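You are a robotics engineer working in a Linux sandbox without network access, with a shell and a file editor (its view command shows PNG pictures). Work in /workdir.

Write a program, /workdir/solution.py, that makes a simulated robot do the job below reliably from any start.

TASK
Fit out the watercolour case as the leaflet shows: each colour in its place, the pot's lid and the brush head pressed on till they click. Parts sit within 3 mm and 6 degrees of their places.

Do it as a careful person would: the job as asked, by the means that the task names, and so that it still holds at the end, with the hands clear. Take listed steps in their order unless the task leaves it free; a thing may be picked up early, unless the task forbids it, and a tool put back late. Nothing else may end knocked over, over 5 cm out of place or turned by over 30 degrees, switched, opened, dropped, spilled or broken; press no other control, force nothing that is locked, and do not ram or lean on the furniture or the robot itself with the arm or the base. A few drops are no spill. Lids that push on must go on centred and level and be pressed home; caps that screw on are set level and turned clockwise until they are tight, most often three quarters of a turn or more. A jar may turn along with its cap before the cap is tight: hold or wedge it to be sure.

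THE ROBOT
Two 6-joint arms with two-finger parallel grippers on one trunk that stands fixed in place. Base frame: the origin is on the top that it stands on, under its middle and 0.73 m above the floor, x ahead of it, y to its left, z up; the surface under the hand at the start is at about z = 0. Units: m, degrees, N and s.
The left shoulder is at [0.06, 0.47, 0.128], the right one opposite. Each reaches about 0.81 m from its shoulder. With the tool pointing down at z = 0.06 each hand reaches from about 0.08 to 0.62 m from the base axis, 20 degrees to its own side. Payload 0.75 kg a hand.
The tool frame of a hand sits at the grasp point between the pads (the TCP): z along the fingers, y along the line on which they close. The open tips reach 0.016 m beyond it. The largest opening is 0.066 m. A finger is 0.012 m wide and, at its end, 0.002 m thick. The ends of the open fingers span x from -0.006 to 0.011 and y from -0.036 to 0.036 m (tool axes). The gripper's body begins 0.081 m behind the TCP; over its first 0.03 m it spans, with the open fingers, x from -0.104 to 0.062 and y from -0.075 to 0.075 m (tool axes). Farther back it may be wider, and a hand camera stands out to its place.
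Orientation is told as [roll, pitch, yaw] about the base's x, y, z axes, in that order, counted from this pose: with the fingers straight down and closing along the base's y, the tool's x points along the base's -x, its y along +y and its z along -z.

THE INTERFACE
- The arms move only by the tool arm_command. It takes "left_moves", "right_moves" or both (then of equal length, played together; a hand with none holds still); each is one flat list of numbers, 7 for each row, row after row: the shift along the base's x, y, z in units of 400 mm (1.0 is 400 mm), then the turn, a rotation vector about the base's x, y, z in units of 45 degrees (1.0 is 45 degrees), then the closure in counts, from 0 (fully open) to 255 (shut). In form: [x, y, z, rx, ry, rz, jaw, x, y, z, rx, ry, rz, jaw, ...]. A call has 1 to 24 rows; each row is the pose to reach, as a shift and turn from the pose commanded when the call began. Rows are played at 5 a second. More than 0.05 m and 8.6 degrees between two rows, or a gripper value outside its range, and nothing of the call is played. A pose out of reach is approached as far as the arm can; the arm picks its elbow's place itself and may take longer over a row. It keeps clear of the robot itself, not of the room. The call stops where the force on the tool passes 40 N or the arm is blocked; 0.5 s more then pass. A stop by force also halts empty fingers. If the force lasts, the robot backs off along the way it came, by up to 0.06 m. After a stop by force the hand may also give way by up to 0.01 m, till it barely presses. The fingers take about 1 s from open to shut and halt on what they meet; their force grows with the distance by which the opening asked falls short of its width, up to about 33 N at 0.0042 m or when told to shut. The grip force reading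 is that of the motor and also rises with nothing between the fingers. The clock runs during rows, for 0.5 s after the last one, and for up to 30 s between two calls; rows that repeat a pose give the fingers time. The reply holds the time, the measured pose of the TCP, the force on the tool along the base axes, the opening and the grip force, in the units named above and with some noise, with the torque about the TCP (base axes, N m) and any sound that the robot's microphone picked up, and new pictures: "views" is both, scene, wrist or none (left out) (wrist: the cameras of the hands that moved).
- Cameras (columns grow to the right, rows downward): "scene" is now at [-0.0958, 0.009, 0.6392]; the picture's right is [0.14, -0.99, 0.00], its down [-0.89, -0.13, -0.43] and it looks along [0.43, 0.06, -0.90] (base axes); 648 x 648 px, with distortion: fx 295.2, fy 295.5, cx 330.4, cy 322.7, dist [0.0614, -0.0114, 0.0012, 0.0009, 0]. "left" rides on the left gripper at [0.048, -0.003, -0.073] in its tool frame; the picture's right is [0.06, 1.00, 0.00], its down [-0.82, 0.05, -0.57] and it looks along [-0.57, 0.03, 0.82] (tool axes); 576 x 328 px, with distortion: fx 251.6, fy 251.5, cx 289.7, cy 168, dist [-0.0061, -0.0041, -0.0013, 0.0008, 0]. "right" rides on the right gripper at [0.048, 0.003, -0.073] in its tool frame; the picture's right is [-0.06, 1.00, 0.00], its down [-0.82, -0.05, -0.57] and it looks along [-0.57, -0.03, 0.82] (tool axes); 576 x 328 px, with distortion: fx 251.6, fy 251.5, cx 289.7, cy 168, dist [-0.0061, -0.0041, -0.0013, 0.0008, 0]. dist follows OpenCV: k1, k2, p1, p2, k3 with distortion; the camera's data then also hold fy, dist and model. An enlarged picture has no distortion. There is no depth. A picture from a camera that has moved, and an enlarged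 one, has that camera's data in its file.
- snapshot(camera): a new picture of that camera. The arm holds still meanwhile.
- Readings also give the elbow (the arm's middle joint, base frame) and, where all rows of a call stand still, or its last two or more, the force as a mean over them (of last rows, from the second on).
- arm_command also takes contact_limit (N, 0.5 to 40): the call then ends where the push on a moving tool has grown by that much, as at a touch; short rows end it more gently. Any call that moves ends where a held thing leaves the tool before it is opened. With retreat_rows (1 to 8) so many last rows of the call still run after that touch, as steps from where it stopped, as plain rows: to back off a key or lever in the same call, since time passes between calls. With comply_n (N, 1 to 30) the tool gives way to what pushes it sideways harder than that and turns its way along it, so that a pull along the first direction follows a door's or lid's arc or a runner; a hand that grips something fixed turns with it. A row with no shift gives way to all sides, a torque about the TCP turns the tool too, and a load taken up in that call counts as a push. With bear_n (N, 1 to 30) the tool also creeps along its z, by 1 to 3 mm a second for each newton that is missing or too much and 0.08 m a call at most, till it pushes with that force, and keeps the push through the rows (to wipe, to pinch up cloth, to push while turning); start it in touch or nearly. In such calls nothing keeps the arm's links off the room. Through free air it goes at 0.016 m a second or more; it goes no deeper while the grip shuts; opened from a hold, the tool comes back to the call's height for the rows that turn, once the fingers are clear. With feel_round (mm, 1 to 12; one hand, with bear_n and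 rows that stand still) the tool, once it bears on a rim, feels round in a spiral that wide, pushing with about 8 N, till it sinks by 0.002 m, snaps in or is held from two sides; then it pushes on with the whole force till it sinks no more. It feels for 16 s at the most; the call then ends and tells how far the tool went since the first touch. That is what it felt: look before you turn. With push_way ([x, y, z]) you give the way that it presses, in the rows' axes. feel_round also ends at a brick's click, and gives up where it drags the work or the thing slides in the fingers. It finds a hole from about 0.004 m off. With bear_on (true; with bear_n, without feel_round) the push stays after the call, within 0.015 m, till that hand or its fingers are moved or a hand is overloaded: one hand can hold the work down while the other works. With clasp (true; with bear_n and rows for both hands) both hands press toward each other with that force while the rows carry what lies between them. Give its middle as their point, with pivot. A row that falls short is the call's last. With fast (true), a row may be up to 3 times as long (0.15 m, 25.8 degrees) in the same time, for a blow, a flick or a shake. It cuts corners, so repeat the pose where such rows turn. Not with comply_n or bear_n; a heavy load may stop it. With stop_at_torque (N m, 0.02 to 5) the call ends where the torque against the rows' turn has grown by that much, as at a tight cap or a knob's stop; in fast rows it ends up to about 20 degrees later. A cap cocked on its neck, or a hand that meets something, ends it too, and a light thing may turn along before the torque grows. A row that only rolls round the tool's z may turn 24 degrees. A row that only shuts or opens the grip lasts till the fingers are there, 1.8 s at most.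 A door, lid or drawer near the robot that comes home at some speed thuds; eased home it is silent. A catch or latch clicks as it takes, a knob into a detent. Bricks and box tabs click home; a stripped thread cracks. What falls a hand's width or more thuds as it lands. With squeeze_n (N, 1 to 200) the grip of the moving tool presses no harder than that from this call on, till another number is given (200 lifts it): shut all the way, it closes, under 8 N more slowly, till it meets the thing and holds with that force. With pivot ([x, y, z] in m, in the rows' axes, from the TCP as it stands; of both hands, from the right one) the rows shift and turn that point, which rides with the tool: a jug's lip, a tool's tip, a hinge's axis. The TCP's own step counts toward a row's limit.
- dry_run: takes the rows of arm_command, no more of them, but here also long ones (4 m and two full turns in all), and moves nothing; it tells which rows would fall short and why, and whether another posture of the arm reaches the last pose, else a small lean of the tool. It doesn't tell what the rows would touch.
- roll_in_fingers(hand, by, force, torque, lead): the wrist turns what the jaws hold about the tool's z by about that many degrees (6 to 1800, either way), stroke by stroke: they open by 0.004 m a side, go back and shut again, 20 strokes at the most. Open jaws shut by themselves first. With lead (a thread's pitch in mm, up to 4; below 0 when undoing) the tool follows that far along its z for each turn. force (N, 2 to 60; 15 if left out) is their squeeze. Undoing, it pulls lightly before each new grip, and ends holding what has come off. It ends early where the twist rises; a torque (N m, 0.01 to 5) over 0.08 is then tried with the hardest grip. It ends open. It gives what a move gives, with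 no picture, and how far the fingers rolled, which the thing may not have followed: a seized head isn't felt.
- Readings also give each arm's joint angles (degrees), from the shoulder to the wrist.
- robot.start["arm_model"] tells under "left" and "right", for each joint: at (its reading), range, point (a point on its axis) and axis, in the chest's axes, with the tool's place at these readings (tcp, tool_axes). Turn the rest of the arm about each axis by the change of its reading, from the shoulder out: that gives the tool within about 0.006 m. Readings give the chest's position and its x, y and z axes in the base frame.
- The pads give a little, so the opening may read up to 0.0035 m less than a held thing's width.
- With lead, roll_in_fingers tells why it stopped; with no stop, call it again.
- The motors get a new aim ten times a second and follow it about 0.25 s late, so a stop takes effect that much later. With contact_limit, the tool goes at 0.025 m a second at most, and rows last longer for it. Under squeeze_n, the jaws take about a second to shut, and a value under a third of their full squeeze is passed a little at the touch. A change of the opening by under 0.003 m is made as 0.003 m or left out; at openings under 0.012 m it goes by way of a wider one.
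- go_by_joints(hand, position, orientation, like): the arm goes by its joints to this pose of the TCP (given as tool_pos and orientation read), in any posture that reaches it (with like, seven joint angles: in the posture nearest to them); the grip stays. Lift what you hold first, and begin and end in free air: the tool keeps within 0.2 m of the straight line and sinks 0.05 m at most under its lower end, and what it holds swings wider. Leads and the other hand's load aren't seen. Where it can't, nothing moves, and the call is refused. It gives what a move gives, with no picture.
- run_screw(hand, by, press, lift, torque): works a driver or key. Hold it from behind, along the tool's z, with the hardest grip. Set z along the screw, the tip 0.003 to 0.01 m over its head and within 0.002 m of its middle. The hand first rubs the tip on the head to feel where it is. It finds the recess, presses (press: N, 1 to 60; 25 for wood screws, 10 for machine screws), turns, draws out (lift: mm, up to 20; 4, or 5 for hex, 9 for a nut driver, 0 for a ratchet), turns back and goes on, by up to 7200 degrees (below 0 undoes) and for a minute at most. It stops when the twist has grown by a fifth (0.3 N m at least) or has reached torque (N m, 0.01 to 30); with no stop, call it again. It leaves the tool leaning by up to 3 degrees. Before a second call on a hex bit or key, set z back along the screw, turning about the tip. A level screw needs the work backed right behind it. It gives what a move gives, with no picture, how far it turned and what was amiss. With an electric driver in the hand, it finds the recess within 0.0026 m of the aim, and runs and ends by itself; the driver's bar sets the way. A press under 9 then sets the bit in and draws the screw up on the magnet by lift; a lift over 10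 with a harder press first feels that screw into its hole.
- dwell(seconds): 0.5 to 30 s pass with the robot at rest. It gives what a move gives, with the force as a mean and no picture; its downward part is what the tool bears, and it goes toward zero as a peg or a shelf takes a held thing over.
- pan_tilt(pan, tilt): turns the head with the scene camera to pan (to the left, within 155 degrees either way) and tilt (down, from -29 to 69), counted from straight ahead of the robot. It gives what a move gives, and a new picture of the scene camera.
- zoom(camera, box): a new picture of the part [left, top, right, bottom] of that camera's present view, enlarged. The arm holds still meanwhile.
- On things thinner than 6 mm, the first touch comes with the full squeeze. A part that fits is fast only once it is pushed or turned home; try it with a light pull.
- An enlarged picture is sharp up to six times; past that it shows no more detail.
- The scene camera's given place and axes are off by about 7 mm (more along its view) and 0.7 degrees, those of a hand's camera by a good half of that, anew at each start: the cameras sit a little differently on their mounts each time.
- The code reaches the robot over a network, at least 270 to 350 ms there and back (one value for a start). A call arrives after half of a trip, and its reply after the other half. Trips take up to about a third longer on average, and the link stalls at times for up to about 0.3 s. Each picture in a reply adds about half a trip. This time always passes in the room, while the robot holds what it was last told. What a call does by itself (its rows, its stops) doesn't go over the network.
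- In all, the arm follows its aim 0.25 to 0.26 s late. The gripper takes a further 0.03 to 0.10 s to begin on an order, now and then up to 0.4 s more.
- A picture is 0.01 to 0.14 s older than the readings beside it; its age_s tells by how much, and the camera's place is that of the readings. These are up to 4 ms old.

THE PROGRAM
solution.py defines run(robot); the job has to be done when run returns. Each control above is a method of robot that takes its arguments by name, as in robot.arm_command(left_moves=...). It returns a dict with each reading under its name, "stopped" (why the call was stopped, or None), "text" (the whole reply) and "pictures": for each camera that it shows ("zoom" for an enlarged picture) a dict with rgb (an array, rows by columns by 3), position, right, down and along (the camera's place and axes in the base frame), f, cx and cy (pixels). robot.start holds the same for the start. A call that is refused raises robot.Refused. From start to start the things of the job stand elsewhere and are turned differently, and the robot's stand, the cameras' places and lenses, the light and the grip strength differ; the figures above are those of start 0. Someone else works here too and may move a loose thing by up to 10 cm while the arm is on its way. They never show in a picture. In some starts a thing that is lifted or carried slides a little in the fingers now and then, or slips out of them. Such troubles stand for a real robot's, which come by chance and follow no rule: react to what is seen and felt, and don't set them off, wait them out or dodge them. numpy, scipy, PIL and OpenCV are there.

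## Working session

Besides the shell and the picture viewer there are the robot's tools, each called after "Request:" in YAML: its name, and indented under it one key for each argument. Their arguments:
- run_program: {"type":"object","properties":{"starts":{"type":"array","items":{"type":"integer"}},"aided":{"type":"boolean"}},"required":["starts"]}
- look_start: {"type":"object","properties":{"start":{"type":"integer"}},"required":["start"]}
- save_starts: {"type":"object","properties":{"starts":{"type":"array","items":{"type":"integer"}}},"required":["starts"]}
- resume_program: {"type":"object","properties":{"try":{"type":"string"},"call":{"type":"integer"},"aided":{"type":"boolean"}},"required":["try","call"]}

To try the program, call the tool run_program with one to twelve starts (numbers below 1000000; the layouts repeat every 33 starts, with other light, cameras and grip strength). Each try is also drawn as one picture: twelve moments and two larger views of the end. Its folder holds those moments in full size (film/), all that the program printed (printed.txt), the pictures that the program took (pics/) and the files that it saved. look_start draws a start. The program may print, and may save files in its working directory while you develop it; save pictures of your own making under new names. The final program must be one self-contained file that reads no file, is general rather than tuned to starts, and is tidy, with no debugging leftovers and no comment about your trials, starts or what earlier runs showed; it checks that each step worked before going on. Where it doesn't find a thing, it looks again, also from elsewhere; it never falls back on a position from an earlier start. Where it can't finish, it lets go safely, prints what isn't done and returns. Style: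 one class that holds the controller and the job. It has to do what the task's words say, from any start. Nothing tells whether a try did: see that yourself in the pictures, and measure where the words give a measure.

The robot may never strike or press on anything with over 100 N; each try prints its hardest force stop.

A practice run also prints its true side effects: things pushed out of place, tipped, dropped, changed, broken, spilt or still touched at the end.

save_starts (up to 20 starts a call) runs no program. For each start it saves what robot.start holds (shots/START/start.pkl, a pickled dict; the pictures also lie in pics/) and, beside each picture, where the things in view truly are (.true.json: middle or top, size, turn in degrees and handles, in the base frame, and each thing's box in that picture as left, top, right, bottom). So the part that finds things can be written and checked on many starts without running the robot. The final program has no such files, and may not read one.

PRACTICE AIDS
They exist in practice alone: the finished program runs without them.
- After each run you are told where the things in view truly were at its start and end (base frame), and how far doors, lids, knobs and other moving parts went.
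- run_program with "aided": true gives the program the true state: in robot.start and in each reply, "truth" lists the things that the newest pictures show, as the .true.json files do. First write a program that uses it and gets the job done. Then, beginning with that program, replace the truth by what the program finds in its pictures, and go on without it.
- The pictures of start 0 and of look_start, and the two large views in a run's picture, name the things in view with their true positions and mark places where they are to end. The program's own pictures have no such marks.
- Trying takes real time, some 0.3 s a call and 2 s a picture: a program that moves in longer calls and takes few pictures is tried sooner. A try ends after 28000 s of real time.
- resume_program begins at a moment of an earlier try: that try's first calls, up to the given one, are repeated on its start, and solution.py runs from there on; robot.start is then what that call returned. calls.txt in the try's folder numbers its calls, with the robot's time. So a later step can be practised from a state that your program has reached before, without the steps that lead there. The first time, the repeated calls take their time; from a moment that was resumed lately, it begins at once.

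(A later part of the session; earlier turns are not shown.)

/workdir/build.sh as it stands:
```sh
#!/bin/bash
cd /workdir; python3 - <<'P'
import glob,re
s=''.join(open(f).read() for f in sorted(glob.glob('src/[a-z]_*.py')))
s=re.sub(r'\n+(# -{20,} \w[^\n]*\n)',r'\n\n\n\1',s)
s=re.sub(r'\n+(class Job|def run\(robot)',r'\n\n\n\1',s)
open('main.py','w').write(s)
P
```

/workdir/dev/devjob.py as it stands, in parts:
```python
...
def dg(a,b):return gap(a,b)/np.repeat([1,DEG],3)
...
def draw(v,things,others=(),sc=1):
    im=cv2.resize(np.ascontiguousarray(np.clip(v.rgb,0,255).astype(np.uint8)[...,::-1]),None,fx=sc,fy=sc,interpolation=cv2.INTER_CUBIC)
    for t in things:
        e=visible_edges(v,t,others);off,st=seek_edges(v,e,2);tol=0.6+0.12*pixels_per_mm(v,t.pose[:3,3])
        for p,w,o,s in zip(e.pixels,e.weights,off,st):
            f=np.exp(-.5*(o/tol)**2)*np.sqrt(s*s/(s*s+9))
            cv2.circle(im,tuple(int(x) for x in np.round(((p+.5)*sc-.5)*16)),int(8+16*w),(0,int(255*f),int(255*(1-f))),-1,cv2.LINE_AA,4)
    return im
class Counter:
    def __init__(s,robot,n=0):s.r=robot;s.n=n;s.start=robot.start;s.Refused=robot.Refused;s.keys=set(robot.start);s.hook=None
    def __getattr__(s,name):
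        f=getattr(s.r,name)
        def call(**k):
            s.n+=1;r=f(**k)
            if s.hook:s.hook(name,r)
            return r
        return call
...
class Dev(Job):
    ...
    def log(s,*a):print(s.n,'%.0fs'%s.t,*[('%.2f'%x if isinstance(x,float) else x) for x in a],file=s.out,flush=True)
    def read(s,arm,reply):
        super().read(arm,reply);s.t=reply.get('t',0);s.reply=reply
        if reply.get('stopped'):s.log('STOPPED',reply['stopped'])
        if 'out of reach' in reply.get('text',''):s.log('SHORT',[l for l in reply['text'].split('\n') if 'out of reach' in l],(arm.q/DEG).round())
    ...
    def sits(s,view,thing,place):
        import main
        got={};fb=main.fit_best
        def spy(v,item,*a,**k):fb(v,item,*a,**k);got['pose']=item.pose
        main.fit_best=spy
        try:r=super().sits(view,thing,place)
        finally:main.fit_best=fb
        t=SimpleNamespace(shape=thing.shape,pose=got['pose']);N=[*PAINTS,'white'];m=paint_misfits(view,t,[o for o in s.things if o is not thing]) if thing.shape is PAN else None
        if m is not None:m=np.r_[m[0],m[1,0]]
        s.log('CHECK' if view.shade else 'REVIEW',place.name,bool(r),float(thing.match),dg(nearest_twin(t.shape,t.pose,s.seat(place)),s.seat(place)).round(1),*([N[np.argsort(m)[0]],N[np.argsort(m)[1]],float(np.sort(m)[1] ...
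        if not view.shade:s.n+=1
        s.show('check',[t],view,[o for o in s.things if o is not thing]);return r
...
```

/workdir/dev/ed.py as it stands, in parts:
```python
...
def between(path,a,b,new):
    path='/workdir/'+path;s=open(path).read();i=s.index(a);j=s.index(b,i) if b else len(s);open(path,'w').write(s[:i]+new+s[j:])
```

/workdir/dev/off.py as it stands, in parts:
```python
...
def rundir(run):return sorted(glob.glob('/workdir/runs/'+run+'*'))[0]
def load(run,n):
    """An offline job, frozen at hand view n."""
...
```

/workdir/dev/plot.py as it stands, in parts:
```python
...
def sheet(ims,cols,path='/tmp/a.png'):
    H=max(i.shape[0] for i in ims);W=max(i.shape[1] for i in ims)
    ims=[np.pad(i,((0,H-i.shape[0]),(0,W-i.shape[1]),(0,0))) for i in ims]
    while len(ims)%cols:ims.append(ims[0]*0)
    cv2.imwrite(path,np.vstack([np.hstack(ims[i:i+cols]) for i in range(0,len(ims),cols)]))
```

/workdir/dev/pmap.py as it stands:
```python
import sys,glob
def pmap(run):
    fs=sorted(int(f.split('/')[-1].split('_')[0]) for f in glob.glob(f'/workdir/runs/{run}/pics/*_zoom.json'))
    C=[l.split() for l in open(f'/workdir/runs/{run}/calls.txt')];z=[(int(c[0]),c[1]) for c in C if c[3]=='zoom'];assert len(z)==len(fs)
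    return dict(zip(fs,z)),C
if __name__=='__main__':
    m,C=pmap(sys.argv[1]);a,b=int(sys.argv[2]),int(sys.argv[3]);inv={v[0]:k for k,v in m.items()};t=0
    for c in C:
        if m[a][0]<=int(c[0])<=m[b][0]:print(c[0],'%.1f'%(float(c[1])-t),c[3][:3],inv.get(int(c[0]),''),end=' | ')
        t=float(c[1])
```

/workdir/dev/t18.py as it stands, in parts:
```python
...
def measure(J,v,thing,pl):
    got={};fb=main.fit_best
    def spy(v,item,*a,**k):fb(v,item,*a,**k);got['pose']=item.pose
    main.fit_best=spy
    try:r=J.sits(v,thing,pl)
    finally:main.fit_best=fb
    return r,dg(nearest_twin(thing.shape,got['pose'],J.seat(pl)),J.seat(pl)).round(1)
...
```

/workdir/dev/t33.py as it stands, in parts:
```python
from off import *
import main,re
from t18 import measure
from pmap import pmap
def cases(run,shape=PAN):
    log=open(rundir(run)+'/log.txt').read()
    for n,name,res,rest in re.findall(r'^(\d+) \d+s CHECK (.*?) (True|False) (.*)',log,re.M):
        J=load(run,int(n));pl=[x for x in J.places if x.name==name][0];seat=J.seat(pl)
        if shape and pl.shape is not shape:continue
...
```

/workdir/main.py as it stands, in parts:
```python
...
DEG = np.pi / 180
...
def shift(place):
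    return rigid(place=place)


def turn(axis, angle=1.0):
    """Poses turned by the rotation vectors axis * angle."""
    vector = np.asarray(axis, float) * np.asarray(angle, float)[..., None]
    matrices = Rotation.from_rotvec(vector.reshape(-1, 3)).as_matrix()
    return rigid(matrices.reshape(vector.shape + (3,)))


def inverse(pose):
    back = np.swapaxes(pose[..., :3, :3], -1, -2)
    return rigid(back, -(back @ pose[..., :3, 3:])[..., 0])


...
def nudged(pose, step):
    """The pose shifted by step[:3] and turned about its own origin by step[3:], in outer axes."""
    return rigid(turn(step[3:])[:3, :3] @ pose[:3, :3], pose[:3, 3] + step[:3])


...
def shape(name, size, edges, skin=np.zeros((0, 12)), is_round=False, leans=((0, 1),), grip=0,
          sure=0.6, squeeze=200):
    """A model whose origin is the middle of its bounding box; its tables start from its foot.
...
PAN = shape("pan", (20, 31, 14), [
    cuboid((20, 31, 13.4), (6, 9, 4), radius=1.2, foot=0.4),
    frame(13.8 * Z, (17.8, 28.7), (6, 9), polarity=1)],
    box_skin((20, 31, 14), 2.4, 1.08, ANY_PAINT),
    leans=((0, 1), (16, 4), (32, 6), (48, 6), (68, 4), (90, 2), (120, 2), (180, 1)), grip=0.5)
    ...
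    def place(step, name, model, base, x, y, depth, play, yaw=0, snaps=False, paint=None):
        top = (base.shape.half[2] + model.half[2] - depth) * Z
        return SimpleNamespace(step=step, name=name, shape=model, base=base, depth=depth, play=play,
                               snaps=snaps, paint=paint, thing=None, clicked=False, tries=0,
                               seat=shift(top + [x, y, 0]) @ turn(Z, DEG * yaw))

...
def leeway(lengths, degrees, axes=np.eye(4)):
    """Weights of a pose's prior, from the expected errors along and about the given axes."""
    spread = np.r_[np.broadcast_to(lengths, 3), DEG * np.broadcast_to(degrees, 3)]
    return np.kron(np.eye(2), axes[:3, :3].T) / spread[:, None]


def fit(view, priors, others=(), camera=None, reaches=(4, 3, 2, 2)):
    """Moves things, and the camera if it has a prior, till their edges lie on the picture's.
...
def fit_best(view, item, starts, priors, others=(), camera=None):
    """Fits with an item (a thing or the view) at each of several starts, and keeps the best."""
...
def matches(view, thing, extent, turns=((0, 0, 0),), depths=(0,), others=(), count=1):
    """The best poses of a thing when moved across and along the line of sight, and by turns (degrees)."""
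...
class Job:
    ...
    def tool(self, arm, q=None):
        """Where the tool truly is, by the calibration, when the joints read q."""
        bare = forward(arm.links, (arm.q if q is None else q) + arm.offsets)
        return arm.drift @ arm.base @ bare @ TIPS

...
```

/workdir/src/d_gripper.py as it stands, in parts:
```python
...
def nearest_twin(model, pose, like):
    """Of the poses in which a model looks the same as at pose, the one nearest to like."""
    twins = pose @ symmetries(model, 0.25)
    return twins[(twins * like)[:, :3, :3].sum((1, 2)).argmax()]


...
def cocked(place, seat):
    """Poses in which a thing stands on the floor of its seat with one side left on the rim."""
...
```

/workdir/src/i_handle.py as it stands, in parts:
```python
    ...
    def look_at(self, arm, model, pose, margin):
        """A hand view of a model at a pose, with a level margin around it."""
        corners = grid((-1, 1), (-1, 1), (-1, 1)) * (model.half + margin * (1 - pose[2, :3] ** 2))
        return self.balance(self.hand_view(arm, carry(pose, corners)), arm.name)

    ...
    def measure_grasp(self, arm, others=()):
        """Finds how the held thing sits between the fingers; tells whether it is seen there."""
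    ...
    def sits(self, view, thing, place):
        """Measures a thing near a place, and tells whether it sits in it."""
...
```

View /tmp/a.png

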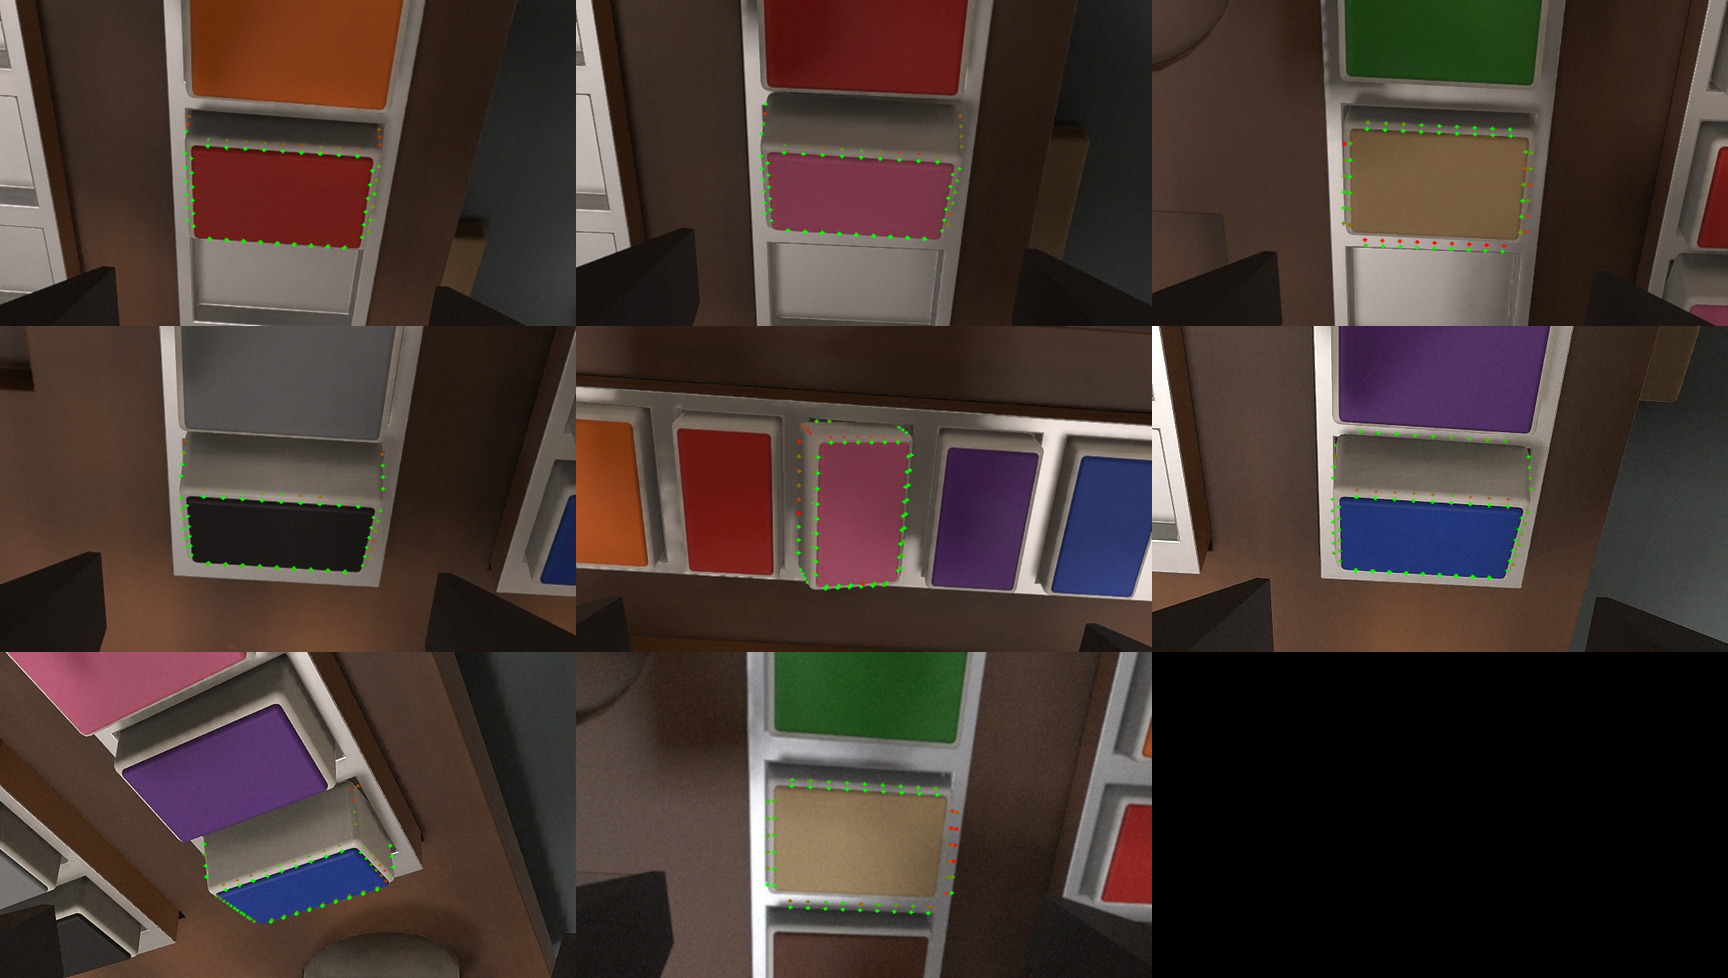

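```bash
cd /workdir; PYTHONPATH=dev python3 - <<'P'
from ed import *
between('src/d_gripper.py','def cocked(','def solid','''def cocked(place, seat):
    """Poses in which a thing stands on the floor of its seat with one side left on the rim."""
    ways = turn(Z, DEG * np.arange(0, 360, 60 if place.shape.is_round else 90))[:, :3, 0]
    leans = np.minimum(place.depth / (2 * np.abs(ways) @ place.shape.half), 13 * DEG)
    tilts = turn(np.cross(ways, Z), np.outer((0.8, 1.25), leans))
    return (seat @ shift(1.5 * ways + min(place.depth / 2, 3.5) * Z) @ tilts).reshape(-1, 4, 4)


''')
between('src/i_handle.py','''        expected, others = thing.pose, self.things
''','''        if thing.match < 0.5:''','''        expected, others = thing.pose, [other for other in self.things if other is not thing]
        seat, prior = nearest_twin(thing.shape, self.seat(place), expected), leeway((2, 2, 1), (1.5, 1.5, 3))
        starts = [*matches(view, thing, 5, others=others, count=2), expected, seat, *cocked(place, seat)]
        fit_best(view, thing, starts, [(thing, prior)], others)
        rivals = [SimpleNamespace(shape=thing.shape, pose=pose) for pose in cocked(place, seat)]
        for rival in rivals:
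            fit(view, [(rival, prior)], others, reaches=(5, 4, 3, 2, 2))
        rival = max(rivals, key=lambda rival: rival.match)
        if rival.match > thing.match + 0.07:
            thing.pose, thing.match = rival.pose, rival.match
''')
P
./build.sh; cd dev; python3 - <<'P'
import re
s=open('t18.py').read()
s=s.replace('''    got={};fb=main.fit_best
    def spy(v,item,*a,**k):fb(v,item,*a,**k);got['pose']=item.pose
    main.fit_best=spy
    try:r=J.sits(v,thing,pl)
    finally:main.fit_best=fb
''','''    r,p=spied_sits(J.sits,v,thing,pl);got=dict(pose=p)
''');open('t18.py','w').write(s)
s=open('devjob.py').read()
s=s.replace('''        import main
        got={};fb=main.fit_best
        def spy(v,item,*a,**k):fb(v,item,*a,**k);got['pose']=item.pose
        main.fit_best=spy
        try:r=super().sits(view,thing,place)
        finally:main.fit_best=fb
''','''        r,p=spied_sits(super().sits,view,thing,place);got=dict(pose=p)
''').replace('class Counter:','''def spied_sits(f,view,thing,place):
    got={};fb,nt=main.fit_best,main.nearest_twin
    def spy(v,item,*a,**k):fb(v,item,*a,**k);got['pose']=item.pose
    def spy2(m,p,like):
        if 'pose' in got:got['pose']=p
        return nt(m,p,like)
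    main.fit_best,main.nearest_twin=spy,spy2
    try:return f(view,thing,place),got['pose']
    finally:main.fit_best,main.nearest_twin=fb,nt
class Counter:''');open('devjob.py','w').write(s)
P
(ALL=1 python3 t33.py 051 > /tmp/m1.txt 2>&1 &); ALL=1 python3 t33.py 049 050_start5 > /tmp/m2.txt 2>&1; sleep 5; cat /tmp/m1.txt /tmp/m2.txt | cut -c1-170
```

```text
051_start54 S186 dish False 0.79 [-1.4 -0.1  2.6  0.6  0.5  0.  -> False 0.79 [-1.4 -0.1  2.6  0.4  0.5  0. ]
051_start54 S187 block True 0.62 [ 0.7  0.3  0.1 -0.1 -0.  -0.1 -> False 0.75 [-0.8 -0.1  3.2  0.2 10.3  0.2]
051_start60 H73 pink pan True 0.58 [ 0.1 -0.3  1.4  0.5 -0.6  0.4 -> False 0.79 [ 0.1  2.2  2.2 17.3 -0.2 -0.7]
051_start60 H110 beige pan True 0.63 [ 0.2  0.5  0.3 -0.4  0.4 -0.6 -> True 0.63 [ 0.2  0.5  0.3 -0.4  0.4 -0.6]
051_start60 H133 black pan True 0.61 [-0.1 -0.7  1.7  0.5 -0.5  0.3 -> False 0.78 [-0.   1.7  2.1 16.7 -0.  -0.3]
051_start60 H141 block False 0.83 [ 0.3 -2.3  3.7 -7.9 -0.   0.3 -> False 0.84 [ 0.3 -2.4  3.7 -9.3 -0.   0.4]
051_start60 H144 block False 0.81 [ 0.3 -2.   4.4 -9.5  0.2  0.5 -> False 0.81 [ 0.3 -2.   4.4 -9.5  0.2  0.5]
051_start60 H211 black pan False 0.66 [-0.   1.4  0.9 14.9  0.2  0.6 -> False 0.73 [ 0.4  1.9  1.6 17.2 -0.  -0.1]
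051_start60 H219 black pan False 0.82 [-0.1  2.   2.1 20.9  0.8 -0.  -> False 0.82 [-0.1  2.   2.1 20.9  0.8 -0. ]
051_start60 H243 pink pan False 0.56 [ 1.   0.4  3.2  5.2 -3.5  0.7 -> False 0.76 [ 0.3  0.9  2.2 16.6  0.7 -0. ]
051_start60 H247 block False 0.63 [ 1.7  1.6  1.9 -3.3 -5.4  1.5 -> True 0.72 [ 0.9  1.   0.3  0.  -0.   0.1]
051_start60 H251 pink pan False 0.72 [ 0.   1.5  2.2 16.2  0.2  0.  -> False 0.72 [ 0.   1.5  2.2 16.2  0.2  0. ]
051_start60 S196 pink pan True 0.55 [ 0.6  0.3 -0.1  0.6 -0.1 -0.7 -> False 0.78 [-0.9  1.5  2.2 16.4 -1.3  0. ]
051_start60 S204 black pan False 0.54 [-0.7 -1.3  2.3 -3.8  5.8  0.4 -> False 0.82 [-0.7  1.   2.2 17.4 -0.2 -0.1]
051_start60 S205 dish False 0.80 [-1.2 -0.9  2.6  0.6  0.6  0.1 -> False 0.81 [-1.1 -1.1  2.5 -0.7 -0.  -0.1]
051_start60 S206 block False 0.65 [-0.9  0.1  3.  -2.3  6.3 -0.3 -> False 0.74 [-0.8  0.   3.2 -0.  10.3  0.2]
051_start60 S228 pink pan False 0.62 [-0.8  0.9  2.  10.7 -0.6 -0.3 -> False 0.79 [-0.9  1.5  2.2 16.1 -1.3 -0.1]
051_start60 S237 dish False 0.81 [-1.4 -1.2  2.9 -0.7  0.3  0.  -> False 0.81 [-1.1 -1.   2.5 -0.7 -0.  -0.1]
051_start60 S238 block False 0.65 [-0.9  0.1  3.  -2.2  6.3 -0.3 -> False 0.74 [-0.9  0.   3.2 -0.  10.3  0.2]
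051_start60 S273 dish False 0.81 [-1.4 -1.2  2.9 -0.7  0.3  0.  -> False 0.81 [-1.1 -1.1  2.5 -0.7  0.  -0.1]
051_start60 S274 block True 0.61 [ 0.6  0.6  0.1 -0.1 -0.  -0.  -> False 0.74 [-0.9  0.   3.2 -0.  10.3  0.2]
051_start86 S186 dish True 0.84 [ 0.2  0.7  0.1 -0.  -0.  -0.  -> False 0.77 [-1.6  0.   2.7  0.6  0.7  0.1]
051_start86 S187 block True 0.64 [-0.7 -0.7 -0.1 -0.  -0.  -0.  -> True 0.64 [-0.7 -0.7 -0.1 -0.  -0.  -0. ]
051_start86 S188 lid True 0.70 [-0.6  0.7 -0.  -0.1 -0.5 -0.  -> True 0.62 [-3.   0.7  3.1  4.7  2.3  0.1]
051_start87 S186 block True 0.63 [-0.6 -0.1 -0.1 -0.1  0.   0.3 -> True 0.63 [-0.6 -0.1 -0.1 -0.1  0.   0.3]
051_start88 H41 yellow pan False 0.68 [-0.4  0.   2.6  0.1 -0.6  0.4 -> False 0.68 [-0.4  0.   2.6  0.1 -0.6  0.4]
051_start88 H184 block True 0.83 [ 0.9  0.3  1.1  0.1  0.  -0.2 -> False 0.75 [ 0.9  0.4  1.8  4.7 -0.  -0.1]
051_start88 S236 block False 0.69 [-1.   0.5  3.2  2.6  6.5  0.9 -> False 0.79 [-0.7  0.2  3.1  0.  10.3  0.2]
051_start89 S228 dish True 0.80 [ 0.3 -0.3 -0.1 -0.1 -0.1 -0.  -> False 0.76 [-1.6 -1.6  2.8 -0.7  0.3  0. ]
051_start89 S229 block True 0.61 [-0.3 -0.3 -0.  -0.2 -0.1  0.4 -> True 0.61 [-0.3 -0.3 -0.  -0.2 -0.1  0.4]
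051_start90 H129 green pan True 0.65 [ 0.5  0.1 -0.3 -0.2  1.  -0.2 -> True 0.65 [ 0.5  0.1 -0.3 -0.2  1.  -0.2]
051_start90 H211 block True 0.64 [ 1.   0.9  0.5 -0.   0.1  0.1 -> True 0.64 [ 1.   0.9  0.5 -0.   0.1  0.1]
051_start90 S205 dish True 0.84 [ 0.1  0.6  0.   0.  -0.1  0.  -> False 0.78 [-1.7 -0.   2.7  0.9  0.7  0. ]
051_start90 S206 block False 0.68 [-0.9  0.2  3.1 -2.4  6.2 -0.4 -> False 0.76 [-0.8  0.1  3.2  0.2  9.9  0.2]
051_start93 S194 brown pan True 0.64 [-0.9  0.7 -0.2  0.2 -0.1  0.4 -> True 0.64 [-0.9  0.7 -0.2  0.2 -0.1  0.4]
051_start93 S198 block True 0.63 [-0.7 -0.1 -0.1 -0.  -0.1  0.1 -> True 0.63 [-0.7 -0.1 -0.1 -0.  -0.1  0.1]
H 168 min match 0.63 sd [0.37 0.55 0.59 0.49 0.33 0.18] max [1.1 1.8 2.3 1.9 1.4 0.6]
S 144 min match 0.61 sd [0.47 0.54 0.41 0.65 0.77 0.31] max [3.1 1.3 3.1 4.7 2.3 1. ]
049_start21 H34 near carrier False 0.73 [-0.6  1.   4.4  1.7 -0.9  0.4 -> False 0.73 [-0.6  1.   4.4  1.7 -0.9  0.4]
049_start21 H37 near carrier False 0.80 [-0.2  1.6  4.5  1.3 -5.6  0.4 -> False 0.8 [-0.2  1.6  4.5  1.3 -5.6  0.4]
049_start21 S191 dish False 0.78 [-1.8 -0.1  2.7  0.8  0.6  0.1 -> False 0.8 [-1.8 -0.1  2.7  0.6  0.5  0. ]
049_start21 S192 block True 0.63 [-0.7 -0.7 -0.2  0.1  0.   0.1 -> True 0.63 [-0.7 -0.7 -0.2  0.1  0.   0.1]
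049_start22 S201 block False 0.72 [-2.6  0.1  3.   2.3  5.9  1.3 -> True 0.64 [-0.7  0.1 -0.1 -0.2 -0.  -0.2]
049_start22 S202 lid True 0.77 [-0.7  0.4 -0.1  0.  -0.5  0.  -> True 0.65 [-3.1  0.8  3.1  4.7  2.2  0.1]
049_start23 S212 dish True 0.80 [ 0.4  0.4  0.1  0.  -0.1  0.  -> False 0.74 [-1.2 -0.8  2.7 -1.  -0.4 -0. ]
049_start23 S213 block True 0.58 [ 0.7  0.6  0.2 -0.1 -0.1 -0.1 -> False 0.69 [-0.8 -0.2  3.2  0.  10.   0.1]
049_start26 H27 far carrier True 0.63 [-0.2  0.6  0.4  0.3  0.7 -0.  -> True 0.63 [-0.2  0.6  0.4  0.3  0.7 -0. ]
049_start26 H41 yellow pan False 0.78 [-0.9  0.   4.5 -0.8 -1.  -0.1 -> False 0.78 [-0.9  0.   4.5 -0.8 -1.  -0.1]
049_start26 H44 yellow pan True 0.66 [ 1.4 -0.1 -0.2 -0.4  0.3  0.1 -> True 0.66 [ 1.4 -0.1 -0.2 -0.4  0.3  0.1]
049_start26 H59 red pan False 0.77 [ 1.2  1.4  2.3  3.4 -4.9  1.4 -> True 0.71 [ 0.4  0.2 -0.6  0.3  0.   0. ]
049_start26 S193 block True 0.63 [ 0.7 -0.6  0.1 -0.  -0.  -0.1 -> False 0.72 [-0.7 -1.1  3.   0.2 10.2  0.2]
050_start53 H106 beige pan False 0.68 [ 0.2  1.3  3.2  4.1  0.1 -0.2 -> False 0.66 [ 0.2  1.3  3.2  4.2  0.1 -0.2]
050_start53 H133 beige pan True 0.60 [-0.7  0.6  1.6  1.   0.7 -0.1 -> True 0.6 [-0.7  0.6  1.6  1.   0.7 -0.1]
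050_start53 H158 pot False 0.82 [-2.  -1.7  2.5 -0.  -0.2  0.1 -> False 0.82 [-2.  -1.7  2.5 -0.  -0.2  0.1]
050_start53 S197 block True 0.63 [-0.8 -0.  -0.1 -0.2 -0.  -0.2 -> True 0.63 [-0.8 -0.  -0.1 -0.2 -0.  -0.2]
050_start53 S198 lid True 0.75 [-0.8  0.4 -0.   0.1 -0.5  0.  -> True 0.65 [-3.2  0.6  3.1  4.3  2.   0. ]
050_start54 S214 dish False 0.78 [-1.8 -0.   2.7  0.8  0.5  0.  -> False 0.8 [-1.8 -0.2  2.8 -0.5  0.3  0. ]
050_start54 S215 block True 0.63 [ 0.4 -0.6  0.  -0.  -0.  -0.1 -> False 0.77 [-1.1 -1.   3.3  0.6 14.   0.3]
050_start55 H229 block False 0.78 [ 0.5  3.3  0.4  0.1 -0.1 -0.2 -> False 0.78 [ 0.5  3.3  0.4  0.1 -0.1 -0.2]
050_start55 S223 dish True 0.85 [ 0.7  0.5  0.2 -0.  -0.1 -0.  -> False 0.79 [-1.  -0.1  2.7 -1.2 -0.1  0.1]
050_start55 S224 block False 0.59 [-2.   0.7  3.3  2.5  5.9  1.2 -> False 0.78 [-1.1  0.5  3.2  0.1 15.4 -0. ]
050_start55 S244 dish False 0.78 [-1.3 -0.1  3.1 -1.1  0.5  0.1 -> False 0.79 [-1.2  0.2  2.8  0.7  0.7  0.1]
050_start55 S245 block False 0.57 [-1.9  0.7  3.3  2.5  6.   1.2 -> False 0.79 [-1.1  0.5  3.2  0.1 15.5 -0. ]
050_start56 S193 dish False 0.75 [-1.8 -0.6  3.  -1.6  2.3 -0.1 -> False 0.76 [-1.8 -0.6  3.  -1.5  2.3 -0.1]
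050_start56 S194 block True 0.63 [ 0.8 -0.6  0.1 -0.1 -0.  -0.  -> False 0.7 [-0.7 -1.2  3.1 -0.   9.8  0. ]
050_start57 H190 block True 0.66 [-0.9  0.8  0.1 -0.1 -0.3  0.1 -> True 0.66 [-0.9  0.8  0.1 -0.1 -0.3  0.1]
050_start57 S185 block False 0.69 [-2.7  0.1  2.9 -2.2  5.7 -0.8 -> True 0.65 [-0.9  0.6 -0.1 -0.2 -0.1 -0.1]
050_start58 H83 blue pan True 0.68 [-0.2 -1.3  1.2  0.9 -0.2  0.1 -> False 0.78 [-0.2  1.   2.4 15.2  0.4 -0.7]
050_start58 H194 blue pan False 0.45 [ 0.1 -0.2  0.6  1.  -0.6  1.4 -> False 0.71 [ 0.6  0.3  2.1 14.3  0.6 -0.2]
050_start58 H202 blue pan False 0.80 [-0.2 -1.2  0.9  8.2  1.4 -0.1 -> False 0.8 [-0.2 -1.2  0.9  8.2  1.4 -0.1]
050_start58 S181 blue pan False 0.47 [ 0.5 -1.5  0.1  0.5  0.  -2.1 -> False 0.7 [-0.9  0.3  2.  16.3 -1.1  0. ]
050_start58 S188 dish False 0.79 [-1.7 -1.2  2.9 -1.   0.4  0.1 -> False 0.8 [-1.6 -1.2  2.9 -0.8  0.3  0. ]
050_start58 S189 block False 0.73 [-1.   0.1  3.2  2.6  6.2  1.  -> False 0.8 [-0.7 -0.   3.1  0.2 10.1  0.2]
050_start58 S190 lid True 0.75 [-0.7  0.4 -0.1 -0.  -0.6  0.  -> True 0.65 [-3.1  0.8  3.1  4.5  1.9  0. ]
050_start58 S220 dish True 0.85 [ 0.2 -0.6 -0.  -0.1 -0.2  0.  -> False 0.8 [-1.7 -1.2  2.9 -0.8  0.4  0. ]
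050_start58 S221 block False 0.72 [-1.   0.1  3.2  2.6  6.2  1.  -> False 0.8 [-0.8 -0.1  3.1  0.2 10.1  0.2]
050_start58 S222 lid True 0.75 [-0.8  0.4 -0.1 -0.  -0.6  0.  -> True 0.65 [-3.2  0.8  3.1  4.5  1.9  0. ]
050_start59 S188 dish False 0.76 [-1.3 -1.1  3.1 -1.   0.3  0.1 -> False 0.77 [-1.  -1.   2.7 -1.1 -0.4 -0. ]
050_start59 S189 block True 0.61 [-0.6 -0.3 -0.1 -0.1 -0.2 -0.3 -> True 0.61 [-0.6 -0.3 -0.1 -0.1 -0.2 -0.3]
H 245 min match 0.60 sd [0.44 0.56 0.66 0.48 0.43 0.18] max [1.5 1.5 2.8 1.9 2.4 0.8]
S 190 min match 0.61 sd [0.6  0.48 0.64 1.   0.82 0.29] max [3.2 1.2 3.1 4.8 2.3 1. ]
```

```bash
cd /workdir; PYTHONPATH=dev python3 - <<'P'
from ed import *
between('src/d_gripper.py','def cocked(','def solid','''def cocked(place, seat, steepness=1):
    """Poses in which a thing stands on the floor of its seat with one side left on the rim."""
    ways = turn(Z, np.arange(6) * np.pi / 3)[:, :3, 0]
    leans = steepness * np.minimum(place.depth / (2 * np.abs(ways) @ place.shape.half), 10 * DEG)
    return seat @ shift(1.5 * ways + min(place.depth / 2, 3.5) * Z) @ turn(np.cross(ways, Z), leans)


''')
between('src/i_handle.py','''        rivals = [SimpleNamespace(shape=thing.shape''','''        if thing.match < 0.5:''','''        for pose in cocked(place, seat, 1.6) if place.shape is PAN else ():
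            rival = SimpleNamespace(shape=PAN, pose=pose)
            fit(view, [(rival, prior)], others, reaches=(5, 4, 3, 2, 2))
            if rival.match > thing.match + 0.07:
                thing.pose, thing.match = rival.pose, rival.match
''')
P
./build.sh; cd dev; (python3 t33.py 051 043_start10 > /tmp/m1.txt 2>&1 &); python3 t33.py 049 050_start5 > /tmp/m2.txt 2>&1; sleep 5; cat /tmp/m1.txt /tmp/m2.txt | cut -c1-170
```

```text
043_start102 H75 orange pan False 0.75 [-0.   1.8  3.   2.7  0.   0.3 -> False 0.75 [-0.   1.8  3.   2.7  0.   0.3]
051_start60 H73 pink pan True 0.58 [ 0.1 -0.3  1.4  0.5 -0.6  0.4 -> False 0.79 [ 0.1  2.2  2.2 17.2 -0.2 -0.7]
051_start60 H110 beige pan True 0.63 [ 0.2  0.5  0.3 -0.4  0.4 -0.6 -> True 0.63 [ 0.2  0.5  0.3 -0.4  0.4 -0.6]
051_start60 H133 black pan True 0.61 [-0.1 -0.7  1.7  0.5 -0.5  0.3 -> False 0.78 [-0.   1.7  2.1 16.7 -0.  -0.3]
051_start60 H211 black pan False 0.66 [-0.   1.4  0.9 14.9  0.2  0.6 -> False 0.66 [-0.   1.4  0.9 14.9  0.2  0.6]
051_start60 H219 black pan False 0.82 [-0.1  2.   2.1 20.9  0.8 -0.  -> False 0.82 [-0.1  2.   2.1 20.9  0.8 -0. ]
051_start60 H243 pink pan False 0.56 [ 1.   0.4  3.2  5.2 -3.5  0.7 -> False 0.77 [ 0.3  0.9  2.2 16.6  0.7 -0. ]
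051_start60 H251 pink pan False 0.72 [ 0.   1.5  2.2 16.2  0.2  0.  -> False 0.72 [ 0.   1.5  2.2 16.2  0.2  0. ]
051_start60 S196 pink pan True 0.55 [ 0.6  0.3 -0.1  0.6 -0.1 -0.7 -> False 0.78 [-0.9  1.5  2.2 16.4 -1.3  0. ]
051_start60 S204 black pan False 0.54 [-0.7 -1.3  2.3 -3.8  5.8  0.4 -> False 0.81 [-0.7  1.   2.2 17.4 -0.2 -0.1]
051_start60 S228 pink pan False 0.62 [-0.8  0.9  2.  10.7 -0.6 -0.3 -> False 0.79 [-0.9  1.5  2.2 16.  -1.3 -0.1]
051_start88 H41 yellow pan False 0.68 [-0.4  0.   2.6  0.1 -0.6  0.4 -> False 0.68 [-0.4  0.   2.6  0.1 -0.6  0.4]
051_start90 H129 green pan True 0.65 [ 0.5  0.1 -0.3 -0.2  1.  -0.2 -> True 0.65 [ 0.5  0.1 -0.3 -0.2  1.  -0.2]
051_start93 S194 brown pan True 0.64 [-0.9  0.7 -0.2  0.2 -0.1  0.4 -> True 0.64 [-0.9  0.7 -0.2  0.2 -0.1  0.4]
H 132 min match 0.63 sd [0.27 0.4  0.41 0.53 0.37 0.22] max [0.7 1.3 1.4 1.9 1.4 0.7]
S 165 min match 0.64 sd [0.34 0.51 0.17 0.26 0.51 0.32] max [1.5 1.3 0.7 0.8 1.8 1. ]
049_start26 H41 yellow pan False 0.78 [-0.9  0.   4.5 -0.8 -1.  -0.1 -> False 0.78 [-0.9  0.   4.5 -0.8 -1.  -0.1]
049_start26 H44 yellow pan True 0.66 [ 1.4 -0.1 -0.2 -0.4  0.3  0.1 -> True 0.66 [ 1.4 -0.1 -0.2 -0.4  0.3  0.1]
049_start26 H59 red pan False 0.77 [ 1.2  1.4  2.3  3.4 -4.9  1.4 -> False 0.77 [ 1.2  1.4  2.3  3.4 -4.9  1.4]
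050_start53 H106 beige pan False 0.68 [ 0.2  1.3  3.2  4.1  0.1 -0.2 -> False 0.68 [ 0.2  1.3  3.2  4.1  0.1 -0.2]
050_start53 H133 beige pan True 0.60 [-0.7  0.6  1.6  1.   0.7 -0.1 -> True 0.6 [-0.7  0.6  1.6  1.   0.7 -0.1]
050_start58 H194 blue pan False 0.45 [ 0.1 -0.2  0.6  1.  -0.6  1.4 -> False 0.72 [ 0.7  0.5  2.3 14.3  0.5 -0.1]
050_start58 H202 blue pan False 0.80 [-0.2 -1.2  0.9  8.2  1.4 -0.1 -> False 0.8 [-0.2 -1.2  0.9  8.2  1.4 -0.1]
050_start58 S181 blue pan False 0.47 [ 0.5 -1.5  0.1  0.5  0.  -2.1 -> False 0.7 [-0.9  0.3  2.  16.2 -1.1 -0. ]
H 141 min match 0.60 sd [0.34 0.41 0.4  0.47 0.4  0.22] max [1.4 1.3 1.6 1.1 2.4 0.8]
S 155 min match 0.67 sd [0.28 0.46 0.16 0.28 0.51 0.31] max [1.4 1.1 0.7 1.  1.9 1. ]
```

```bash
cd /workdir/dev; cat > t35.py <<'P'
from t33 import *
for run,ns in(('050_start58',('H83',)),):
    for n,J,v,t,pl,res,rest in cases(run):
        if n not in ns:continue
        seat=nearest_twin(PAN,J.seat(pl),t.pose);o=[x for x in J.things if x is not t]
        for k in(1.4,1.5,1.6,1.7):
          for p in cocked(pl,seat,k)[[0,3]]:
            r=SimpleNamespace(shape=PAN,pose=p);ev=fit(v,[(r,leeway((2,2,1),(1.5,1.5,3)))],o,reaches=(5,4,3,2,2));print(k,dg(p,seat).round(1),'%.1f %.2f'%(ev,r.match),dg(r.pose,seat).round(1))
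        print(measure(J,v,t,pl),t.match)
P
python3 t35.py
```

```text
1.4 [ -0.   -1.5   2.3 -14.    0.   -0. ] 27.8 0.45 [ -0.2  -1.1   1.8 -13.4   0.2   1.8]
1.4 [ 0.   1.5  2.2 14.  -0.   0. ] 49.4 0.74 [-0.2  0.8  2.1 14.9  0.2 -0.6]
1.5 [ -0.   -1.5   2.3 -15.    0.   -0. ] 27.4 0.44 [ -0.2  -1.2   1.7 -14.2   0.2   1.8]
1.5 [ 0.   1.5  2.2 15.  -0.   0. ] 49.6 0.74 [-0.2  0.8  2.2 14.9  0.3 -0.6]
1.6 [ -0.   -1.5   2.3 -16.    0.   -0. ] 26.3 0.43 [ -0.2  -1.4   1.7 -15.3   0.    1.7]
1.6 [ 0.   1.5  2.2 16.  -0.   0. ] 49.5 0.74 [-0.2  0.8  2.2 15.   0.3 -0.6]
1.7 [ -0.   -1.5   2.3 -17.    0.   -0. ] 25.3 0.42 [ -0.2  -1.4   2.  -17.1  -0.4   0.8]
1.7 [ 0.   1.5  2.2 17.  -0.   0. ] 51.2 0.78 [-0.2  1.1  2.4 15.3  0.4 -0.7]
(True, array([-0.2, -1.3,  1.2,  0.9, -0.2,  0.1])) 0.6846878922098626
```

```bash
cd /workdir/dev; cat > t35.py <<'P'
from t33 import *
out=[]
for run in sorted(sum([glob.glob(f'../runs/{a}*') for a in sys.argv[1:]],[])):
    run=run[8:]
    for n,J,v,t,pl,res,rest in cases(run):
        seat=nearest_twin(PAN,J.seat(pl),t.pose);o=[x for x in J.things if x is not t];best=[]
        for p in cocked(pl,seat,1.6):
            r=SimpleNamespace(shape=PAN,pose=p);ev=fit(v,[(r,leeway((2,2,1),(1.5,1.5,3)))],o,reaches=(5,4,3,2,2))
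            if np.linalg.norm(dg(r.pose,seat)[3:])>4:best.append((r.match,tuple(dg(r.pose,seat).round(1).tolist())))
        m=float(rest.split()[0])
        if res=='True' and best:out.append((round(float(max(best)[0]-m),2),run,n,pl.name,m,max(best)[1]))
for x in sorted(out)[::-1][:12]:print(x)
print(len(out))
P
(python3 t35.py 051 043_start10 > /tmp/m1.txt 2>&1 &); python3 t35.py 049 050_start5 > /tmp/m2.txt 2>&1; sleep 8; cat /tmp/m1.txt /tmp/m2.txt | cut -c1-170
```

```text
(0.23, '051_start60', 'S196', 'pink pan', 0.55, (-0.9, 1.5, 2.2, 16.4, -1.3, 0.0))
(0.21, '051_start60', 'H73', 'pink pan', 0.58, (0.1, 2.2, 2.2, 17.2, -0.2, -0.7))
(0.17, '051_start60', 'H133', 'black pan', 0.61, (-0.0, 1.7, 2.1, 16.7, -0.0, -0.3))
(0.02, '043_start101', 'H89', 'pink pan', 0.73, (-0.9, -0.3, 1.3, -5.1, 8.0, 0.6))
(-0.0, '051_start90', 'H129', 'green pan', 0.65, (0.0, -1.0, 3.7, -15.7, -0.1, 0.0))
(-0.01, '051_start93', 'S194', 'brown pan', 0.64, (-0.9, 0.9, 2.3, 5.2, 9.0, 1.5))
(-0.04, '051_start90', 'H94', 'beige pan', 0.68, (-0.0, -1.5, 1.0, -15.1, 0.1, 0.1))
(-0.05, '051_start93', 'H118', 'grey pan', 0.71, (-0.2, -1.1, 1.9, -15.9, -0.2, 0.2))
(-0.06, '051_start90', 'H140', 'teal pan', 0.67, (0.3, -0.5, 3.9, -16.6, -0.1, 0.1))
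(-0.06, '051_start89', 'S224', 'beige pan', 0.67, (-1.2, -0.7, 2.0, 4.6, 10.8, 2.7))
(-0.06, '051_start60', 'S200', 'green pan', 0.7, (-0.6, -0.8, 2.2, 4.4, 10.4, 2.2))
(-0.06, '051_start60', 'H96', 'teal pan', 0.7, (0.3, -1.8, 1.2, -15.4, 0.0, 0.1))
300
(0.06, '050_start58', 'H83', 'blue pan', 0.68, (-0.2, 0.8, 2.2, 15.0, 0.3, -0.6))
(-0.01, '050_start57', 'H110', 'brown pan', 0.77, (1.0, -0.9, 1.6, -4.8, -6.9, -0.4))
(-0.02, '050_start56', 'S187', 'teal pan', 0.73, (-2.0, -1.4, 1.5, -5.0, -8.1, -3.3))
(-0.02, '050_start55', 'S220', 'brown pan', 0.68, (-1.1, 0.3, 2.2, 5.3, 9.7, 0.5))
(-0.03, '050_start53', 'H133', 'beige pan', 0.6, (-0.3, -1.8, 1.1, -15.4, 0.3, 0.0))
(-0.04, '050_start59', 'H96', 'beige pan', 0.68, (-0.0, -1.3, 1.5, -15.3, 0.4, -0.5))
(-0.04, '050_start55', 'S241', 'brown pan', 0.71, (-1.1, 0.3, 2.3, 5.2, 9.8, 0.6))
(-0.05, '050_start53', 'S191', 'green pan', 0.7, (-1.3, -0.0, 2.1, 4.4, 10.4, 2.8))
(-0.05, '049_start26', 'H44', 'yellow pan', 0.66, (0.5, 0.7, 0.5, 15.4, 0.5, -0.1))
(-0.05, '049_start22', 'H114', 'beige pan', 0.7, (-0.1, -1.5, 2.3, -16.6, 0.3, 0.1))
(-0.06, '050_start55', 'H125', 'green pan', 0.74, (-0.1, -1.9, 0.8, -15.2, 0.2, 0.4))
(-0.06, '050_start54', 'H50', 'orange pan', 0.71, (-0.1, -1.4, 1.6, -15.6, -0.0, -0.1))
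296
```

```bash
cd /workdir; sed -i 's/if rival.match > thing.match + 0.07:/if rival.match > thing.match + 0.03:/' src/i_handle.py; ./build.sh; cd dev; cat > t36.py <<'P'
from off import *
import re
ims=[];tot=0
for run in sorted(sum([glob.glob(f'../runs/{a}*') for a in sys.argv[1:]],[])):
    run=run[8:];log=open(rundir(run)+'/log.txt').read()
    for n,rest in re.findall(r'^(\d+) \d+s   grasp (.*)',log,re.M):
        J=load(run,int(n))
        if J.p['held']!='pan':continue
        a=J.arm;b=inverse(a.grasp);J.measure_grasp(a);t=a.held;T=J.tool(a);p0,m0=t.pose,t.match;v=J.look_at();R=[];tot+=1
        ev0=fit(v,[(t,leeway((1.5,.5,1),(.7,3,.7),T))],reaches=(2,))
        for pitch in(-18,-12,-6,6,12,18):
            t.pose=nudged(p0,np.r_[0,0,0,pitch*DEG*T[:3,1]])
            for st in matches(v,t,4,depths=(-4,-2,0,2,4),count=2):
                r=SimpleNamespace(shape=PAN,pose=st);ev=fit(v,[(r,leeway((1.5,.5,1),(.7,3,.7),T))],reaches=(5,4,3,2,2));R.append((r.match,ev,r.pose))
        m,ev,p=max(R,key=lambda r:r[0]);d=dg(inverse(T)@p,inverse(T)@p0)
        if m>m0+.02 and abs(d[4])>4:
            print(run,n,'%.2f %.1f'%(m0,ev0),dg(inverse(T)@p0,b).round(1),'-> %.2f %.1f'%(m,ev),dg(inverse(T)@p,b).round(1),flush=True)
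            if len(ims)<12:
                t.pose=p0;ims.append(draw(v,[t]));t.pose=p;ims.append(draw(v,[t]))
print(tot)
if ims and os.environ.get('SH'):sheet(ims,4)
P
(SH=1 python3 t36.py 051_start60 050_start58 050_start53 > /tmp/m1.txt 2>&1 &); python3 t36.py 051_start8 > /tmp/m2.txt 2>&1; sleep 3; cat /tmp/m1.txt /tmp/m2.txt | cut -c1-170
```

```text
050_start53 48 0.70 34.1 [-0.1 -0.   0.2  0.   0.2  0. ] -> 0.75 35.8 [ 2.5 -0.7 -3.8  0.   5.9  0. ]
050_start53 90 0.69 33.3 [ 0.  -0.   0.1  0.   0.1  0.1] -> 0.71 35.6 [-0.7 -0.1  1.6  0.   5.6  0.1]
050_start53 95 0.64 29.5 [-0.5  0.4  1.5  1.3  5.4  0.2] -> 0.72 18.5 [ -4.9   0.1   4.3   1.4 -15.    0.1]
050_start53 99 0.64 31.8 [ 1.2  0.  -0.4  0.  -0.8  0.1] -> 0.69 34.4 [0.5 0.4 1.4 0.  4.4 0.1]
050_start53 111 0.71 36.2 [-0.1  0.   0.1 -0.  -0.1  0. ] -> 0.73 37.7 [-0.8  0.3  1.7  0.   5.7 -0.1]
050_start53 113 0.70 36.2 [-0.1  0.   0.1 -0.1 -0.1  0. ] -> 0.77 38.3 [ 2.3 -0.4 -3.7 -0.1 10.7 -0.1]
050_start53 118 0.70 33.7 [-0.2  0.1  0.1  0.1 -0.6 -0.2] -> 0.72 35.5 [-0.9 -0.2  1.8  0.1  4.7 -0.2]
050_start53 120 0.69 33.3 [ 0.  -0.  -0.  -0.1  0.2  0.1] -> 0.72 35.9 [-0.5 -0.3  1.  -0.1  5.4  0.1]
050_start58 46 0.74 38.1 [-1.9  0.1 -0.2  0.1 -0.9 -0.2] -> 0.77 38.6 [-2.3 -0.1  0.5  0.1  4.2 -0.1]
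050_start58 86 0.75 36.3 [-0.6  0.1  0.1  0.  -0.4 -0.1] -> 0.77 38.2 [-1.1 -0.1  0.9  0.1  4.9 -0.1]
050_start58 102 0.75 34.9 [ 0.1 -0.1 -0.2 -0.   0.1 -0. ] -> 0.77 38.0 [-0.3 -0.3  0.4  0.1  5.4 -0. ]
050_start58 111 0.73 37.3 [-0.  -0.   0.   0.   0.1 -0. ] -> 0.75 36.5 [ 0.4  0.1 -0.7  0.  -5.6  0.1]
051_start60 62 0.56 14.1 [-0.8  0.2 -1.2  0.   1.   0. ] -> 0.62 14.3 [-0.5  0.2 -2.8 -0.   6.9  0.1]
051_start60 89 0.75 37.0 [-0.9  0.1  0.3 -0.1 -0.3  0.2] -> 0.78 39.4 [-1.2 -0.1  0.7 -0.3  5.2  0.2]
051_start60 98 0.74 37.4 [-1.  -0.1  1.1  0.  -0.6 -0. ] -> 0.77 38.8 [-1.1  0.4  1.1  0.   4.9 -0. ]
051_start60 105 0.71 35.9 [-2.6  0.1  0.7  0.1 -1.1 -0.2] -> 0.74 37.8 [-3.  -0.1  1.4  0.1  4.6 -0.2]
051_start60 128 0.74 39.7 [-2.9  0.4  1.5  0.  -2.2 -0.1] -> 0.76 38.3 [-1.7  0.1 -0.6  0.1  3.5 -0.2]
051_start60 130 0.68 37.2 [-0.6  0.1  0.8  0.  -0.5 -0. ] -> 0.71 36.3 [ 1.5 -0.3 -2.5  0.   6.2  0.1]
91
051_start86 36 0.73 33.1 [-0.1  0.  -0.   0.  -0.2  0.1] -> 0.78 34.3 [ 0.3  0.  -1.   0.1 -4.9  0. ]
051_start86 94 0.76 34.4 [-1.2  0.1  0.1 -0.  -0.3 -0. ] -> 0.79 35.9 [-1.   0.1 -0.6 -0.   4.4 -0. ]
051_start86 96 0.73 34.7 [-0.   0.   0.  -0.  -0.2  0.1] -> 0.79 35.8 [-0.   0.1 -0.2 -0.1  4.7  0. ]
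051_start87 51 0.75 36.6 [ 0.  -0.  -0.1  0.   0.1  0.1] -> 0.77 38.9 [-0.4 -0.3  0.6  0.   5.6 -0. ]
051_start87 91 0.74 36.5 [-1.7  0.1  0.8  0.  -1.1 -0.1] -> 0.76 38.9 [-2.1 -0.2  1.5  0.1  4.5 -0.2]
051_start87 93 0.74 37.3 [ 0.2 -0.  -0.5  0.1 -0.1  0. ] -> 0.77 39.1 [-0.2 -0.3  0.2  0.1  5.4 -0. ]
051_start87 121 0.75 36.5 [ 0.1 -0.2 -0.3  0.   0.1 -0. ] -> 0.79 38.9 [-0.4 -0.5  0.7  0.   5.9 -0.1]
051_start88 38 0.66 30.2 [-0.5 -0.1  0.8 -0.1 -0.5 -0.2] -> 0.78 33.9 [ 0.9  0.1 -2.3 -0.1  3.8  0.2]
051_start88 43 0.74 33.1 [-2.   0.2  1.6  0.2  7.9  0.2] -> 0.78 32.7 [-1.3  0.1 -0.2  0.2 12.4 -0.1]
051_start88 45 0.76 33.7 [ 0.1 -0.1 -0.  -0.   0.2 -0.1] -> 0.79 34.2 [ 1.  -0.1 -2.1 -0.   4.9 -0.2]
051_start88 142 0.74 35.8 [ 0.  -0.  -0.   0.1  0.1  0. ] -> 0.77 37.9 [-0.4 -0.2  0.8  0.1  5.4  0. ]
051_start88 149 0.74 35.8 [ 0.2 -0.  -0.4  0.   0.4 -0. ] -> 0.77 38.5 [-0.2 -0.2  0.4 -0.   5.8 -0.1]
051_start89 73 0.70 31.0 [ 0.4  0.  -0.1  0.  -0.8 -0. ] -> 0.73 31.8 [ 0.3  0.  -0.1 -0.   4.3 -0.1]
051_start89 96 0.73 35.4 [-0.  -0.   0.   0.  -0.1  0.1] -> 0.81 38.5 [-1.4 -0.4  1.6  0.  -5.7  0.1]
051_start89 118 0.58 28.9 [ 0.4  0.1  2.7 -0.1  4.   0.1] -> 0.71 18.4 [ -4.    0.5   5.4  -0.1 -15.9   0.1]
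051_start89 152 0.69 33.5 [ 0.2  0.  -0.2  0.1 -0.9  0. ] -> 0.73 35.0 [-0.4  0.4  1.2  0.1  4.3  0. ]
051_start89 154 0.71 34.4 [ 0.1 -0.  -0.1  0.   0.  -0. ] -> 0.74 35.9 [-0.5 -0.2  1.1 -0.   5.4  0. ]
111
```

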